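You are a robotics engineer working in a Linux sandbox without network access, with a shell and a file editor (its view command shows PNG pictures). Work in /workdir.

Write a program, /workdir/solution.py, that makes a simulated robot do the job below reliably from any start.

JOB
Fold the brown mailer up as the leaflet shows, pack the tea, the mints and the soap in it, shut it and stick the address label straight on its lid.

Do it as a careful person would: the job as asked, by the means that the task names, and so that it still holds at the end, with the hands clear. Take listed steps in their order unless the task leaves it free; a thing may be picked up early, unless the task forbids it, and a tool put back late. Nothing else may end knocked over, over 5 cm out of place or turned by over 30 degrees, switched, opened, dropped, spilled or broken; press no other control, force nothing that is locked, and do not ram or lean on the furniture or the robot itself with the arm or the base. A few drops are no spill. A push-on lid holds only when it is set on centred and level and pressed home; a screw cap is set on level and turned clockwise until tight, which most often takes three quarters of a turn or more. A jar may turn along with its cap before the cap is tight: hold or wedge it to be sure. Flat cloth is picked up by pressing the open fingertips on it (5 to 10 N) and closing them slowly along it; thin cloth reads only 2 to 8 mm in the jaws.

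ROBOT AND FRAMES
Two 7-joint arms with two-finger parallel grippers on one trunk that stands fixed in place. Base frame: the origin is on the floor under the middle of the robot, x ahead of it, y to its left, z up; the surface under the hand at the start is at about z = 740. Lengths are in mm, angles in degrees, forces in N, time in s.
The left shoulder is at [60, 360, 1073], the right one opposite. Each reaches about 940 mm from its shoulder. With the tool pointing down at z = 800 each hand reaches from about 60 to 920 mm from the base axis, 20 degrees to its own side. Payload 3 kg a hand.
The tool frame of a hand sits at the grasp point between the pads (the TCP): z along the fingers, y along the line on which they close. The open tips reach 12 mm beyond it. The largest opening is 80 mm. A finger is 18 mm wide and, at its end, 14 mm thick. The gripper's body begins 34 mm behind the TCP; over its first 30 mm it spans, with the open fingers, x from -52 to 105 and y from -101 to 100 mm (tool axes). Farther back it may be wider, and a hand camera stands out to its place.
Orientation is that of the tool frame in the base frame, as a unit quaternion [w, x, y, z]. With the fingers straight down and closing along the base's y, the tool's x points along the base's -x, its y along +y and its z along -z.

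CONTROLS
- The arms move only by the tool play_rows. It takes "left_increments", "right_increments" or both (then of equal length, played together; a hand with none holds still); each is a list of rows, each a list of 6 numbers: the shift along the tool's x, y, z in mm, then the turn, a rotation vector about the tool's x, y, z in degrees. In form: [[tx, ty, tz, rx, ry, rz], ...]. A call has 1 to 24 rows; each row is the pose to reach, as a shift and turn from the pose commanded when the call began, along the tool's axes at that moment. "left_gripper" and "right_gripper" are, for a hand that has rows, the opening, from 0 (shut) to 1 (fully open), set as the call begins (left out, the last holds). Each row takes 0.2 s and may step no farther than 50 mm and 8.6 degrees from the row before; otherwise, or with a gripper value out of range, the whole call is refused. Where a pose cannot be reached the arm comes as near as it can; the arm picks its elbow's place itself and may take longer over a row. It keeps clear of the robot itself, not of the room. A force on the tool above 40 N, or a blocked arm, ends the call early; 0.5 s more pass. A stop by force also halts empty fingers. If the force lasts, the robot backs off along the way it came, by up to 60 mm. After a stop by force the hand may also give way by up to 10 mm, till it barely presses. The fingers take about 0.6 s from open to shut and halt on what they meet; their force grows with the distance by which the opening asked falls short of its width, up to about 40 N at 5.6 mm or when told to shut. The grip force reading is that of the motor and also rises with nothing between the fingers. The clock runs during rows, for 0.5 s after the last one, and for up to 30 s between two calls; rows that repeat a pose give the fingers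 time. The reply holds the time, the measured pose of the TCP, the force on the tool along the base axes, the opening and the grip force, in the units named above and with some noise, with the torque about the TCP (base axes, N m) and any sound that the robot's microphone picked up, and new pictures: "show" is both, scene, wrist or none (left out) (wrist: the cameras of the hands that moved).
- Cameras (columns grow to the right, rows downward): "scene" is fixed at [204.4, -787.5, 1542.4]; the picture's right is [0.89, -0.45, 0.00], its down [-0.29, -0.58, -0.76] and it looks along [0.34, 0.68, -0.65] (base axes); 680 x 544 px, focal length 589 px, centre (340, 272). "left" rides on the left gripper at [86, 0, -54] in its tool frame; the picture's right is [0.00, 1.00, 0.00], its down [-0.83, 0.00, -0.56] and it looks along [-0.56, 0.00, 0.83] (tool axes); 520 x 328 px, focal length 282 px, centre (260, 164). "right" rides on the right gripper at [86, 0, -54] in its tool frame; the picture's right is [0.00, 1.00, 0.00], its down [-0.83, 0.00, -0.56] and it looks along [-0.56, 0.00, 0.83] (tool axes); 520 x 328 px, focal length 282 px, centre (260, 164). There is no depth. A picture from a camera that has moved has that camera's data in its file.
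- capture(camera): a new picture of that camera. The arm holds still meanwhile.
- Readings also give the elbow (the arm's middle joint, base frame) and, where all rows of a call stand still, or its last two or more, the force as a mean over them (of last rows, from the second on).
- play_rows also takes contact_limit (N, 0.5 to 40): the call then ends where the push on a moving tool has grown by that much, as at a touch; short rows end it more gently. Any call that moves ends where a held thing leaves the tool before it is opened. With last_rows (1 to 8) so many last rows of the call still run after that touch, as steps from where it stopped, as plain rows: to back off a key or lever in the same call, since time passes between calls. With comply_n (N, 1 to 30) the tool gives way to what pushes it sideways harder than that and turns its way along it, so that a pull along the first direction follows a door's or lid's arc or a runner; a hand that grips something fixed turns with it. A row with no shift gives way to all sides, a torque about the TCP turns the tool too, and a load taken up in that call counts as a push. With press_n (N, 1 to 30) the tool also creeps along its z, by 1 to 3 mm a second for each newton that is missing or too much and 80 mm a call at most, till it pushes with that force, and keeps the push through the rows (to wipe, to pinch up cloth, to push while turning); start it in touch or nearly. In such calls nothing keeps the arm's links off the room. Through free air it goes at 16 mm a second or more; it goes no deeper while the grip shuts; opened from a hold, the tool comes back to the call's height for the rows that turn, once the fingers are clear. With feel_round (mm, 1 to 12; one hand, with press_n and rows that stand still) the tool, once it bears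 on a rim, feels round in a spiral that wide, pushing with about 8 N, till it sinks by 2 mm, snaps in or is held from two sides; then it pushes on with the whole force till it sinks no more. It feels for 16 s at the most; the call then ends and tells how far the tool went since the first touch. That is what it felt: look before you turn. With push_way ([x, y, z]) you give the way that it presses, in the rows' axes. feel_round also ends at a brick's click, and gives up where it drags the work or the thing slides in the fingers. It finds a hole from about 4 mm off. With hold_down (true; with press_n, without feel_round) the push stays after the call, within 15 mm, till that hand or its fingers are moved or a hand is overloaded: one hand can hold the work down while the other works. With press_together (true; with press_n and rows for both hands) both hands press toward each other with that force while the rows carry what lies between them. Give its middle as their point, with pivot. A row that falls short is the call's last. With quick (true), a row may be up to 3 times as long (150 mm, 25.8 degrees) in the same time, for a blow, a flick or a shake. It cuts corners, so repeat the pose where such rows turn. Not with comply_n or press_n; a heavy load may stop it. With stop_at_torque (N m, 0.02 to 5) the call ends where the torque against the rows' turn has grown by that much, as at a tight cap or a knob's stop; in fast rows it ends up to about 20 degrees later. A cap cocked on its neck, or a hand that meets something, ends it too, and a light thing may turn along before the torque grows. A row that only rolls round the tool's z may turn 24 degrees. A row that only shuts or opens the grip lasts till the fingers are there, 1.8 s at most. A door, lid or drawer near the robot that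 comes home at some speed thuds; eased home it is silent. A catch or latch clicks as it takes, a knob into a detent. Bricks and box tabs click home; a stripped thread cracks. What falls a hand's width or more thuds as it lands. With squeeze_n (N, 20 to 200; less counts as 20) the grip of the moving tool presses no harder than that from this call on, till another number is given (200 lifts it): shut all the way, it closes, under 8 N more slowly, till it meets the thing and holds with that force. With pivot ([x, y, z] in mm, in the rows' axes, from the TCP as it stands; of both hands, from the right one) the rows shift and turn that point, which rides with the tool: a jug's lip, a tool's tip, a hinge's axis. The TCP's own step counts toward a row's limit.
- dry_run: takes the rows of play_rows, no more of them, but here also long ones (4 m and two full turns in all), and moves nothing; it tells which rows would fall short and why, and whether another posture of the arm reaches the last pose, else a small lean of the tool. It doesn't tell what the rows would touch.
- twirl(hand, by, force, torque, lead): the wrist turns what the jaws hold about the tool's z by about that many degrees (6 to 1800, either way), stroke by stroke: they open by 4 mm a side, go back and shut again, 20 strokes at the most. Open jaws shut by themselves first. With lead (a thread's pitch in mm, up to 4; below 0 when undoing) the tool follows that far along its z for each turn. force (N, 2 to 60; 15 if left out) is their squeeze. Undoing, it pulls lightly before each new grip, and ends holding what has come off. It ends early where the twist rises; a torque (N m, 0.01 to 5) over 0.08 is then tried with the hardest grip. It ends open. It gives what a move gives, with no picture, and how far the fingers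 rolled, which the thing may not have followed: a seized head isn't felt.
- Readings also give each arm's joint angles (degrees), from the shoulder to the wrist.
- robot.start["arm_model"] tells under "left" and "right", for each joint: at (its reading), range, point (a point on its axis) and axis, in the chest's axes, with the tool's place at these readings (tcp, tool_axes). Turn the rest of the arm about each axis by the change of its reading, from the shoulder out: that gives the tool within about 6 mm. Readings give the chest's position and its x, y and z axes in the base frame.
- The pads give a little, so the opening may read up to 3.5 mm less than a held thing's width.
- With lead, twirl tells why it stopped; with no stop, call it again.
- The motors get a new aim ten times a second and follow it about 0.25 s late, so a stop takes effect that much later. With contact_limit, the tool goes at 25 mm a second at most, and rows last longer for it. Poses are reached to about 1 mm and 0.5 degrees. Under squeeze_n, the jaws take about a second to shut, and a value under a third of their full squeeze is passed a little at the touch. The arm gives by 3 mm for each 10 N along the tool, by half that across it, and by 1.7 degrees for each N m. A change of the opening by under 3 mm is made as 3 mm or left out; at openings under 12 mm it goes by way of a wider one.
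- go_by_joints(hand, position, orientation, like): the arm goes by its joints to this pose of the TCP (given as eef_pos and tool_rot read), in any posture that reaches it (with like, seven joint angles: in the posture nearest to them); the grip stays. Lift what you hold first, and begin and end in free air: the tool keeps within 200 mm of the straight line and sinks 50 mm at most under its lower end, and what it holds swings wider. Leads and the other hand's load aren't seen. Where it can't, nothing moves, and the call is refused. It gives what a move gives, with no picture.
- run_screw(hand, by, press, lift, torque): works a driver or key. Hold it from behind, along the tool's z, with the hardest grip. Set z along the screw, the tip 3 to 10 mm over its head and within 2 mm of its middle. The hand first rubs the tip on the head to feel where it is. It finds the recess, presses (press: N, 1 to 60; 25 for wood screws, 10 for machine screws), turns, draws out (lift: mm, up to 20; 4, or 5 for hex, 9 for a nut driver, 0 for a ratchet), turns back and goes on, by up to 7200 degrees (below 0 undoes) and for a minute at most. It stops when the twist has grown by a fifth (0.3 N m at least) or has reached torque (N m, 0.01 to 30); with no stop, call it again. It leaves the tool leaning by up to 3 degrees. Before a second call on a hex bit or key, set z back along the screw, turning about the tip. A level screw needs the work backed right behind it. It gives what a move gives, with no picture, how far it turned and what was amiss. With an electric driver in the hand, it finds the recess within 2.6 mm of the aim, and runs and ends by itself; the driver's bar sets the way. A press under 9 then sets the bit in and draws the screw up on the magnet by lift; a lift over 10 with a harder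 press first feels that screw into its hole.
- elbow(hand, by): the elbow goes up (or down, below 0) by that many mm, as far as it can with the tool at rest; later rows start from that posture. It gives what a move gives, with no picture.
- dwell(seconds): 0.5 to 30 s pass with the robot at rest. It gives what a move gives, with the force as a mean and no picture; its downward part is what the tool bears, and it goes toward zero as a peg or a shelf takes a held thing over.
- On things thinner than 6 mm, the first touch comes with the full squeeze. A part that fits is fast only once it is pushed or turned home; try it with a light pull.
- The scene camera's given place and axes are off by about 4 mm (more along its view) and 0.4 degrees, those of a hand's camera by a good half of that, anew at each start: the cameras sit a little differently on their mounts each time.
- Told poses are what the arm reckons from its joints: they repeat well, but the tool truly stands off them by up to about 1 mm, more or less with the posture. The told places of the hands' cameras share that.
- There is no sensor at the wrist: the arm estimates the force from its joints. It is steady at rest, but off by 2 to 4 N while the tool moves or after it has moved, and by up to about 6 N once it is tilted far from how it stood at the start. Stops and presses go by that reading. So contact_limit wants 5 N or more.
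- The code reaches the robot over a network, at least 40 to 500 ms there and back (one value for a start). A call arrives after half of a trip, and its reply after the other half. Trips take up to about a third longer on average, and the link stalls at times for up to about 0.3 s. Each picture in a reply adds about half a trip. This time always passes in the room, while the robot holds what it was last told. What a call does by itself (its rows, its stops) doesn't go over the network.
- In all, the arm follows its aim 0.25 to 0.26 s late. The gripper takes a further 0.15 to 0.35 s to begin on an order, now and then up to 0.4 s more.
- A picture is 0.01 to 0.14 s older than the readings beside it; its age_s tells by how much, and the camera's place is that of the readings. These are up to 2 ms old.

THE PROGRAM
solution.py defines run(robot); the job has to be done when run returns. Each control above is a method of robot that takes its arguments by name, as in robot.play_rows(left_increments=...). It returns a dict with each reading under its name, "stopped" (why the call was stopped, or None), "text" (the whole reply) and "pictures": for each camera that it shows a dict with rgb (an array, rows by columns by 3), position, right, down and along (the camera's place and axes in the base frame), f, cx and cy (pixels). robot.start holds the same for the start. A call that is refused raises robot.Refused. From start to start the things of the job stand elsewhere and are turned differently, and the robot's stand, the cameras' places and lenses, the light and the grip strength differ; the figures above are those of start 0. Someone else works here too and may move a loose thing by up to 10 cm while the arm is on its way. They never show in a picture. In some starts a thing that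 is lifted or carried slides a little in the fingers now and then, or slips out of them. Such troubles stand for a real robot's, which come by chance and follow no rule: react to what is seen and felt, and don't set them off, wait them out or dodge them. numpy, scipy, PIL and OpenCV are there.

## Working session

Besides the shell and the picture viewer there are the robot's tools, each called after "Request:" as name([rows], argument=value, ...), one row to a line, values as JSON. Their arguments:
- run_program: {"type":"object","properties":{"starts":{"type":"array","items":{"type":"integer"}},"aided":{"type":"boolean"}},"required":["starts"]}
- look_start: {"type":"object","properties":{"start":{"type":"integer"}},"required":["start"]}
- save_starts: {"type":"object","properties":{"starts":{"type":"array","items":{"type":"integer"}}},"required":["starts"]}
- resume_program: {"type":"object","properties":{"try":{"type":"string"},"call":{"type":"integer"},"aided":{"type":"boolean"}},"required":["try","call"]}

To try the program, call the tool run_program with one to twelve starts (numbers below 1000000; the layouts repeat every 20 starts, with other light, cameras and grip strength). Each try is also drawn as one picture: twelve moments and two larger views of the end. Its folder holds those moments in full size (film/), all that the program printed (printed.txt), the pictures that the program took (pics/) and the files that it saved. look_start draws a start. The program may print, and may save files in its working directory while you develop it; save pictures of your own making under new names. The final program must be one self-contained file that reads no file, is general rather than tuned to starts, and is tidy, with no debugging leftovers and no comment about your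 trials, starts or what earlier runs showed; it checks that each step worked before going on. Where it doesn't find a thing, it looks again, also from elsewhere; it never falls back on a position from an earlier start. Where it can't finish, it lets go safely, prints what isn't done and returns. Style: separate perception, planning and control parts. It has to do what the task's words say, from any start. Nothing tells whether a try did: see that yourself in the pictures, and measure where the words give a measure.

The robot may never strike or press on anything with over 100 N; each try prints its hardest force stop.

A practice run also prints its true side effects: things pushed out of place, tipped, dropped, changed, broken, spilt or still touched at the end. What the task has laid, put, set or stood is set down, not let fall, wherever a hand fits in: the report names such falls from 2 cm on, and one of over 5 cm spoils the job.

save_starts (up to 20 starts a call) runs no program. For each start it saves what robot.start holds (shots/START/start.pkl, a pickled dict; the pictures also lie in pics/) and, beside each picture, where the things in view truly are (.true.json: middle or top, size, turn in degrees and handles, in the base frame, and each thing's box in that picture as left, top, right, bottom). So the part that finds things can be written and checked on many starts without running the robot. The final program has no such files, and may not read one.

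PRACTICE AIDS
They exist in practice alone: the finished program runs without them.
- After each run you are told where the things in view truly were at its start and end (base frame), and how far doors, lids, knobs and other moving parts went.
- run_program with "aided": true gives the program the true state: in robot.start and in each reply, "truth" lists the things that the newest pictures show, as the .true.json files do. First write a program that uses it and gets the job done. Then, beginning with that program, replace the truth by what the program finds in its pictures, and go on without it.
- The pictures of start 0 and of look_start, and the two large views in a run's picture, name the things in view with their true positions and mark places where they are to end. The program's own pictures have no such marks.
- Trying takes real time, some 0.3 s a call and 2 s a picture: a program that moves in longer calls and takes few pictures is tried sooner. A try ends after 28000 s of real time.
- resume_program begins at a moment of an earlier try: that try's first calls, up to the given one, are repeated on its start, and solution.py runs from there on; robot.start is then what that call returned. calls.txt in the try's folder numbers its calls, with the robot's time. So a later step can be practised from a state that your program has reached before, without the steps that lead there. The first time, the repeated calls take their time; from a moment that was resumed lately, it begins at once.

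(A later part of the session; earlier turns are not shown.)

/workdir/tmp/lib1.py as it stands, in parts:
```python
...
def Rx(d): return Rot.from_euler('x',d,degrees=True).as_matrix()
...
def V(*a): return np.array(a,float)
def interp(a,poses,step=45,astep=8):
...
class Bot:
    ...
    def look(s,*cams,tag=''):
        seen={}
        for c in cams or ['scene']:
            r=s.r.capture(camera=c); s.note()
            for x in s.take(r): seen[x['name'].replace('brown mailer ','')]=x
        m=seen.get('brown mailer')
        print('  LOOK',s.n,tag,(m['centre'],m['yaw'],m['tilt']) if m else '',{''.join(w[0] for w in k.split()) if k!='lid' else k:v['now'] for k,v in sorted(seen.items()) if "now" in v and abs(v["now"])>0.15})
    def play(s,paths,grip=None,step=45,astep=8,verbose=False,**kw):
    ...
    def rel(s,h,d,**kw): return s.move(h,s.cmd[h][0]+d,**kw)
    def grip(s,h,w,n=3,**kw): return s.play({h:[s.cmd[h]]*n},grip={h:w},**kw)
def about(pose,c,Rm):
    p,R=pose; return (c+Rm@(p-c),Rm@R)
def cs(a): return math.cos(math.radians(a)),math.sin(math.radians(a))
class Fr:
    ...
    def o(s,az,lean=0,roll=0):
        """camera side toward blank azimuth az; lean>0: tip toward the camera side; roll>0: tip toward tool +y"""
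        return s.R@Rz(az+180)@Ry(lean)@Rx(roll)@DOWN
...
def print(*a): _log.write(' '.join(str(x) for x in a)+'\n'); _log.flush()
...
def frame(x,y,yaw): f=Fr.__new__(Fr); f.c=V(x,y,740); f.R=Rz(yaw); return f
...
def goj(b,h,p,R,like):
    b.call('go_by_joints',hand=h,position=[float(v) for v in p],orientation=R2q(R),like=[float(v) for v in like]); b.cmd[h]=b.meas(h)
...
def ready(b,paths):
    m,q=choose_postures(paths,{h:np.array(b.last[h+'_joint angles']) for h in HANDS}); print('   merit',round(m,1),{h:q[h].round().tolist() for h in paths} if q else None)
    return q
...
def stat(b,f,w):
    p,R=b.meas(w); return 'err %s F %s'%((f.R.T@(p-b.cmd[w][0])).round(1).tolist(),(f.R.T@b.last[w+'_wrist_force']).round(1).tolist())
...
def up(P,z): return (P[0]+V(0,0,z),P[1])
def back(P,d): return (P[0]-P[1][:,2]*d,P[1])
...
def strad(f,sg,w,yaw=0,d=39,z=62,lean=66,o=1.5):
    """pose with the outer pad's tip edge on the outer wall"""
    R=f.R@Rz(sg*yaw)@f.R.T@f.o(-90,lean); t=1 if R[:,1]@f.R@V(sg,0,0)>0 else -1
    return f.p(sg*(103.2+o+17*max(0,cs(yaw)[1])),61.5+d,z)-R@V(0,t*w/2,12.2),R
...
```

```bash
cd /workdir
cat >> tmp/lib1.py <<'E'
def tilt(u,a,az): return u.R@Rx(a)@u.R.T@u.o(az)
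def chain(la,ph,r,off=0):
    c,s=cs(la); C,S=cs(la+ph); return V(61.5-119.5*s-r*S+off*C,66.6+119.5*c+r*C+off*S)
def tuckpin(u,az,la,ph,dz=0,r=50): y,z=chain(la,ph,r); return u.p(0,y,z+dz),tilt(u,la+ph,az)
def fingerat(u,az,yz,a,w,front=1):
    R=tilt(u,a,az); t=front*(1 if R[:,1]@u.R@V(0,-cs(a)[0],-cs(a)[1])>0 else -1); return u.p(0,*yz)-R@V(0,t*w/2,12.2),R
def template(u,az,la,ph,w=56,r=41,gap=2.5,press=0):
    C=chain(la,ph,r,1.5-press); c,s=cs(la); n=V(c,s); dist=1.5+gap-(C-V(61.5,66.6))@n; k=math.degrees(math.asin(np.clip(dist/w,-1,1)))
    return fingerat(u,az,C,la-90+k,w)
def upright(b,f,u,w='left'):
    sg=-1 if w=='left' else 1; G=strad(f,sg,9.7,0,d=48,z=95); G=(G[0],G[1]); c=f.p(0,61.5,1.5)
    def at(a,s,z):
        p,R=about(G,c,f.R@Rx(a)@f.R.T); Q=Rot.from_rotvec(Rot.from_matrix(u.R@f.R.T).as_rotvec()*s).as_matrix(); return c+Q@(p-c)+(u.c-f.c)*s+V(0,0,z),Q@R
    P=[at(0,0,15)]+[at(a,a/90,25) for a in range(10,91,10)]+[at(90,1,6)]
    q=ready(b,{w:[up(back(G,45),110),back(G,45),G]+P}); goj(b,w,*up(back(G,45),110),q[w]); b.play({w:[back(G,45),G]},grip={w:36},step=25); b.grip(w,0,verbose=True)
    b.play({w:P},step=30); b.play({w:[at(90,1,-2)]},step=2,verbose=True); b.grip(w,36); b.play({w:[back(b.cmd[w],60)]},step=30); b.look(tag='upright')
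def prefold(b,u,w,az):
    P=lambda *a:tuckpin(u,az,*a); P1=[P(min(4,x/5),x,-min(3,x/3)) for x in range(0,89,4)]; P2=[P(l,np.interp(l,[4,46],[88,44]),-3) for l in range(7,47,3)]; P3=[P(l,44,np.interp(l,[22,46],[0,-3])) for l in range(42,21,-4)]
    q=ready(b,{w:[up(P1[0],70)]+P1+P2}); goj(b,w,*up(P1[0],70),q[w]); b.play({w:[up(P1[0],40),P1[0]]},grip={w:40},step=15); b.grip(w,0,verbose=True)
    for X in(P1,P2,P3): b.play({w:X}); print(b.n,stat(b,u,w)); b.look()
    b.grip(w,40); b.play({w:[back(b.cmd[w],45)]}); b.look(tag='prefolded')
SH=[(22,43),(26,55),(31,67),(37,79),(43,90),(50,100),(56,108),(60,112),(63,112),(66,111)]
def shut(b,u,w,az):
    P=[template(u,az,*x) for x in SH]; end=P[-1]
    t=1 if end[1][:,1]@u.R[:,1]>0 else -1; rear=(u.R.T@(end[0]+end[1]@V(0,t*28,12.2)-u.c))[1:]; r2=np.linalg.norm(rear-V(61.5,66.6)); a0=math.degrees(math.asin(end[1][:,2]@u.R[:,1])); print('r2',r2,a0)
    on=lambda la,r,a,pr=0:fingerat(u,az,V(61.5,66.6)+r*V(-cs(la)[1],cs(la)[0])+(1.5-pr)*V(*cs(la)),a,56,-1)
    P2=[on(67,r2,a0,2),on(69,r2+3,a0-10,3),on(71,r2+6,0,4),on(75,r2+12,-5,5),on(80,r2+20,-5,5),on(85,r2+28,-5,5),on(90,r2+32,-5,5)]
    q=ready(b,{w:[back(P[0],70)]+P+P2}); goj(b,w,*back(P[0],70),q[w]); b.play({w:[back(P[0],25)]},grip={w:56})
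    for X in(P[:5],P[5:8],P[8:],P2[:3],P2[3:]): b.play({w:X},step=5,astep=3); print(b.n,stat(b,u,w)); b.look()
    b.rel(w,V(0,0,70),step=10); b.look(tag='shut')
E
./mk 055 262 <<'E'
def run(robot):
    b=Bot(robot); g=frame(373.5,2,-89.6); u=frame(500,0,-90)
    upright(b,g,u); prefold(b,u,'left',AZ); shut(b,u,'left',AZ)
AZ=180
E
python dev/fake.py 9; grep -e merit -e r2 log.txt; sed -i 's/^AZ=180/AZ=0/' solution.py; python dev/fake.py 9; grep merit log.txt
```

```text
calls 296 flagged 0
   merit 19.2 {'left': [35.0, 50.0, -24.0, 68.0, 33.0, 131.0, 13.0]}
   merit 23.5 {'left': [28.0, 13.0, 8.0, 105.0, -2.0, 62.0, -53.0]}
r2 70.22515431355559 25.86625939245954
   merit 20.8 {'left': [33.0, 34.0, -4.0, 80.0, 19.0, 96.0, -64.0]}
calls 296 flagged 0
   merit 19.2 {'left': [35.0, 50.0, -24.0, 68.0, 33.0, 131.0, 13.0]}
   merit -2.1 {'left': [-30.0, 54.0, 89.0, 101.0, -55.0, 82.0, -202.0]}
   merit 13.1 {'left': [72.0, 55.0, -67.0, 77.0, 54.0, 114.0, 97.0]}
```

```bash
cd /workdir && ls && cat mk && cat solution.py | tail -80 && wc -l tmp/lib1.py src/*.py dev/*.py
```

```text
dev
log.txt
mk
pics
runs
shots
solution.py
src
start0
state.txt
tmp
#!/bin/bash
# usage: ./mk [RUN CALL] < body.py
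cd /workdir; sed -e '/^#ARM/r src/arm.py' tmp/lib1.py > solution.py
if [ -n "$1" ]; then echo "RESUME=$(grep -h "^($2, " runs/$1*/state.txt)" >> solution.py; fi
cat >> solution.py
    R=b.cmd[h][1]; b.play({h:poses or [b.cmd[h]]*8},press_n=F,hold_down=True,push_way=[float(v) for v in R.T@V(0,0,-1)],**kw); b.sync(h)
def lock(b,f,sg):
    w='right' if sg>0 else 'left'; h=OTHER[w]
    for k in range(3):
        b.play({w:[strad(f,sg,13,-14)]},grip={w:0},astep=2,step=3); t=b.last['text']; print(b.n,b.last[w+'_grip_width'],b.last[w+'_grip_force'],stat(b,f,w),'|',stat(b,f,h))
        b.play({w:[strad(f,sg,10,0),strad(f,sg,11,9)]},grip={w:0},astep=2,step=3); print(b.n,b.last[w+'_grip_width'],b.last[w+'_grip_force'],stat(b,f,w),'|',stat(b,f,h))
        if 'click' in t+b.last['text'] or not b.last['time']: break
    b.grip(w,30); b.play({w:[back(b.cmd[w],70)]},step=20); b.look(tag='released')
def side(b,f,sg,q=None):
    w='right' if sg>0 else 'left'; h=OTHER[w]; start,sw,ro,pu=sidepath(f,sg)
    q=q or ready(b,{w:[up(start,90),start]+sw+ro+pu})
    goj(b,w,*up(start,90),q[w]); b.play({w:[up(start,30),start]},grip={w:45})
    b.play({w:sw+ro+pu},step=20); print(b.n,stat(b,f,w),'|',stat(b,f,h)); b.look()
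    for W,y in((33,0),(23,4),(0,6)):
        b.play({w:[strad(f,sg,max(W,17),y,o=2)]},step=3,astep=3); b.grip(w,W,n=3); print(b.n,W,b.last[w+'_grip_width'],b.last[w+'_grip_force'],stat(b,f,w),'|',stat(b,f,h))
    lock(b,f,sg)
def wingpath(f,sg,yc=195,L=56,lift=20):
    e=lambda *a,**k:ep(f,sg,92,yc,90,*a,**k)
    p1=[e(7.5,L+12,25),e(7.5,L-4,25)]+[up(e(a,np.interp(a,[8,45],[L-5,L-10]),30),np.interp(a,[8,25],[lift*.4,lift+6])) for a in range(8,61,6)]
    out=[up(e(56,L+14,30),lift+6),up(e(35,L+14,30),lift),e(8,L+14,25)]
    p2=[e(7.5,L-4,25)]+[e(a,np.interp(a,[8,45,120,176],[L-5,L-10,L-10,L-5]),np.interp(a,[8,30,55,110],[25,35,35,18]),ov=np.interp(a,[150,176],[0,-3])) for a in [11,16,22,*range(30,173,8),176]]
    return p1,out,p2,[e(a,L-10,18) for a in range(160,69,-15)]
def wing(b,f,sg,q=None):
    w='right' if sg>0 else 'left'; h=OTHER[w]; p1,out,p2,p3=wingpath(f,sg); H=b.cmd[h]
    q=q or ready(b,{w:[up(p1[0],170)]+p1+p2})
    goj(b,w,*up(p1[0],170),q[w])
    T=lambda a:about(H,f.p(0,60,0),f.R@Rx(a)@f.R.T)
    press(b,h,20,[T(a) for a in range(1,10)]); print(b.n,'tilt',stat(b,f,h)); b.look()
    b.play({w:[up(p1[0],20),p1[0]]},grip={w:80}); b.play({w:p1},step=8); print(b.n,stat(b,f,w),'|',stat(b,f,h)); b.look()
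    b.play({w:out},step=20); press(b,h,24,[T(a) for a in range(8,-1,-1)]); b.look(tag='flat')
    b.play({w:p2},step=12); print(b.n,stat(b,f,w),'|',stat(b,f,h)); b.look()
    b.play({w:p3}); b.rel(w,V(0,0,130)); b.look(tag='rest')
def roofon(b,f,h,X,q):
    H=roofpose(f,h,X); goj(b,h,*up(H,90),q); b.play({h:[up(H,20),up(H,5)]},grip={h:36}); b.play({h:[up(H,-3)]},step=1.5)
def strad(f,sg,w,yaw=0,d=39,z=62,lean=66,o=1.5):
    """pose with the outer pad's tip edge on the outer wall"""
    R=f.R@Rz(sg*yaw)@f.R.T@f.o(-90,lean); t=1 if R[:,1]@f.R@V(sg,0,0)>0 else -1
    return f.p(sg*(103.2+o+17*max(0,cs(yaw)[1])),61.5+d,z)-R@V(0,t*w/2,12.2),R
def short(b,cam,*keys):
    b.T={k:v for k,v in b.T.items() if 'now' not in v}; b.take(b.r.capture(camera=cam)); b.note(); m=b.T.get('brown mailer',{})
    return [b.T.get(k,{}).get('now') for k in keys],m.get('centre'),m.get('yaw')
def ridge(f,X,d=12):
    R=f.o(-90,-20); return f.p(X,61.5+d,126.3)-R@V(8.8,0,12.2),R
def ridgeon(b,f,h,X,q):
    H=ridge(f,X); goj(b,h,*up(H,90),q); b.play({h:[up(H,20),up(H,5)]},grip={h:80}); b.play({h:[up(H,-3)]},step=1.5); press(b,h,22)
def tilt(u,a,az): return u.R@Rx(a)@u.R.T@u.o(az)
def chain(la,ph,r,off=0):
    c,s=cs(la); C,S=cs(la+ph); return V(61.5-119.5*s-r*S+off*C,66.6+119.5*c+r*C+off*S)
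def tuckpin(u,az,la,ph,dz=0,r=50): y,z=chain(la,ph,r); return u.p(0,y,z+dz),tilt(u,la+ph,az)
def fingerat(u,az,yz,a,w,front=1):
    R=tilt(u,a,az); t=front*(1 if R[:,1]@u.R@V(0,-cs(a)[0],-cs(a)[1])>0 else -1); return u.p(0,*yz)-R@V(0,t*w/2,12.2),R
def template(u,az,la,ph,w=56,r=41,gap=2.5,press=0):
    C=chain(la,ph,r,1.5-press); c,s=cs(la); n=V(c,s); dist=1.5+gap-(C-V(61.5,66.6))@n; k=math.degrees(math.asin(np.clip(dist/w,-1,1)))
    return fingerat(u,az,C,la-90+k,w)
def upright(b,f,u,w='left'):
    sg=-1 if w=='left' else 1; G=strad(f,sg,9.7,0,d=48,z=95); G=(G[0],G[1]); c=f.p(0,61.5,1.5)
    def at(a,s,z):
        p,R=about(G,c,f.R@Rx(a)@f.R.T); Q=Rot.from_rotvec(Rot.from_matrix(u.R@f.R.T).as_rotvec()*s).as_matrix(); return c+Q@(p-c)+(u.c-f.c)*s+V(0,0,z),Q@R
    P=[at(0,0,15)]+[at(a,a/90,25) for a in range(10,91,10)]+[at(90,1,6)]
    q=ready(b,{w:[up(back(G,45),110),back(G,45),G]+P}); goj(b,w,*up(back(G,45),110),q[w]); b.play({w:[back(G,45),G]},grip={w:36},step=25); b.grip(w,0,verbose=True)
    b.play({w:P},step=30); b.play({w:[at(90,1,-2)]},step=2,verbose=True); b.grip(w,36); b.play({w:[back(b.cmd[w],60)]},step=30); b.look(tag='upright')
def prefold(b,u,w,az):
    P=lambda *a:tuckpin(u,az,*a); P1=[P(min(4,x/5),x,-min(3,x/3)) for x in range(0,89,4)]; P2=[P(l,np.interp(l,[4,46],[88,44]),-3) for l in range(7,47,3)]; P3=[P(l,44,np.interp(l,[22,46],[0,-3])) for l in range(42,21,-4)]
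    q=ready(b,{w:[up(P1[0],70)]+P1+P2}); goj(b,w,*up(P1[0],70),q[w]); b.play({w:[up(P1[0],40),P1[0]]},grip={w:40},step=15); b.grip(w,0,verbose=True)
    for X in(P1,P2,P3): b.play({w:X}); print(b.n,stat(b,u,w)); b.look()
    b.grip(w,40); b.play({w:[back(b.cmd[w],45)]}); b.look(tag='prefolded')
SH=[(22,43),(26,55),(31,67),(37,79),(43,90),(50,100),(56,108),(60,112),(63,112),(66,111)]
def shut(b,u,w,az):
    P=[template(u,az,*x) for x in SH]; end=P[-1]
    t=1 if end[1][:,1]@u.R[:,1]>0 else -1; rear=(u.R.T@(end[0]+end[1]@V(0,t*28,12.2)-u.c))[1:]; r2=np.linalg.norm(rear-V(61.5,66.6)); a0=math.degrees(math.asin(end[1][:,2]@u.R[:,1])); print('r2',r2,a0)
    on=lambda la,r,a,pr=0:fingerat(u,az,V(61.5,66.6)+r*V(-cs(la)[1],cs(la)[0])+(1.5-pr)*V(*cs(la)),a,56,-1)
    P2=[on(67,r2,a0,2),on(69,r2+3,a0-10,3),on(71,r2+6,0,4),on(75,r2+12,-5,5),on(80,r2+20,-5,5),on(85,r2+28,-5,5),on(90,r2+32,-5,5)]
    q=ready(b,{w:[back(P[0],70)]+P+P2}); goj(b,w,*back(P[0],70),q[w]); b.play({w:[back(P[0],25)]},grip={w:56})
    for X in(P[:5],P[5:8],P[8:],P2[:3],P2[3:]): b.play({w:X},step=5,astep=3); print(b.n,stat(b,u,w)); b.look()
    b.rel(w,V(0,0,70),step=10); b.look(tag='shut')
RESUME=(262, {'left': [[450.2, 380.1, 1019.9], [[-0.999992, -4e-06, 0.004], [4e-06, 0.999998, 0.002], [-0.004, 0.002, -0.99999]]], 'right': [[449.8, -380.3, 1019.9], [[-0.99999, -0.001992, 0.004004], [-0.002008, 0.99999, -0.003996], [-0.003996, -0.004004, -0.999984]]]}, {'left': [-3.8, -23.8, 0.9, 151.4, 0.3, 52.2, -3.4], 'right': [-3.4, -24.0, 0.4, 151.6, 0.0, 52.2, -3.1]})
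def run(robot):
    b=Bot(robot); g=frame(373.5,2,-89.6); u=frame(500,0,-90)
    upright(b,g,u); prefold(b,u,'left',AZ); shut(b,u,'left',AZ)
AZ=0
  336 tmp/lib1.py
  111 src/arm.py
   57 dev/fake.py
  108 dev/geo.py
   55 dev/kin.py
   29 dev/opt.py
  696 total
```

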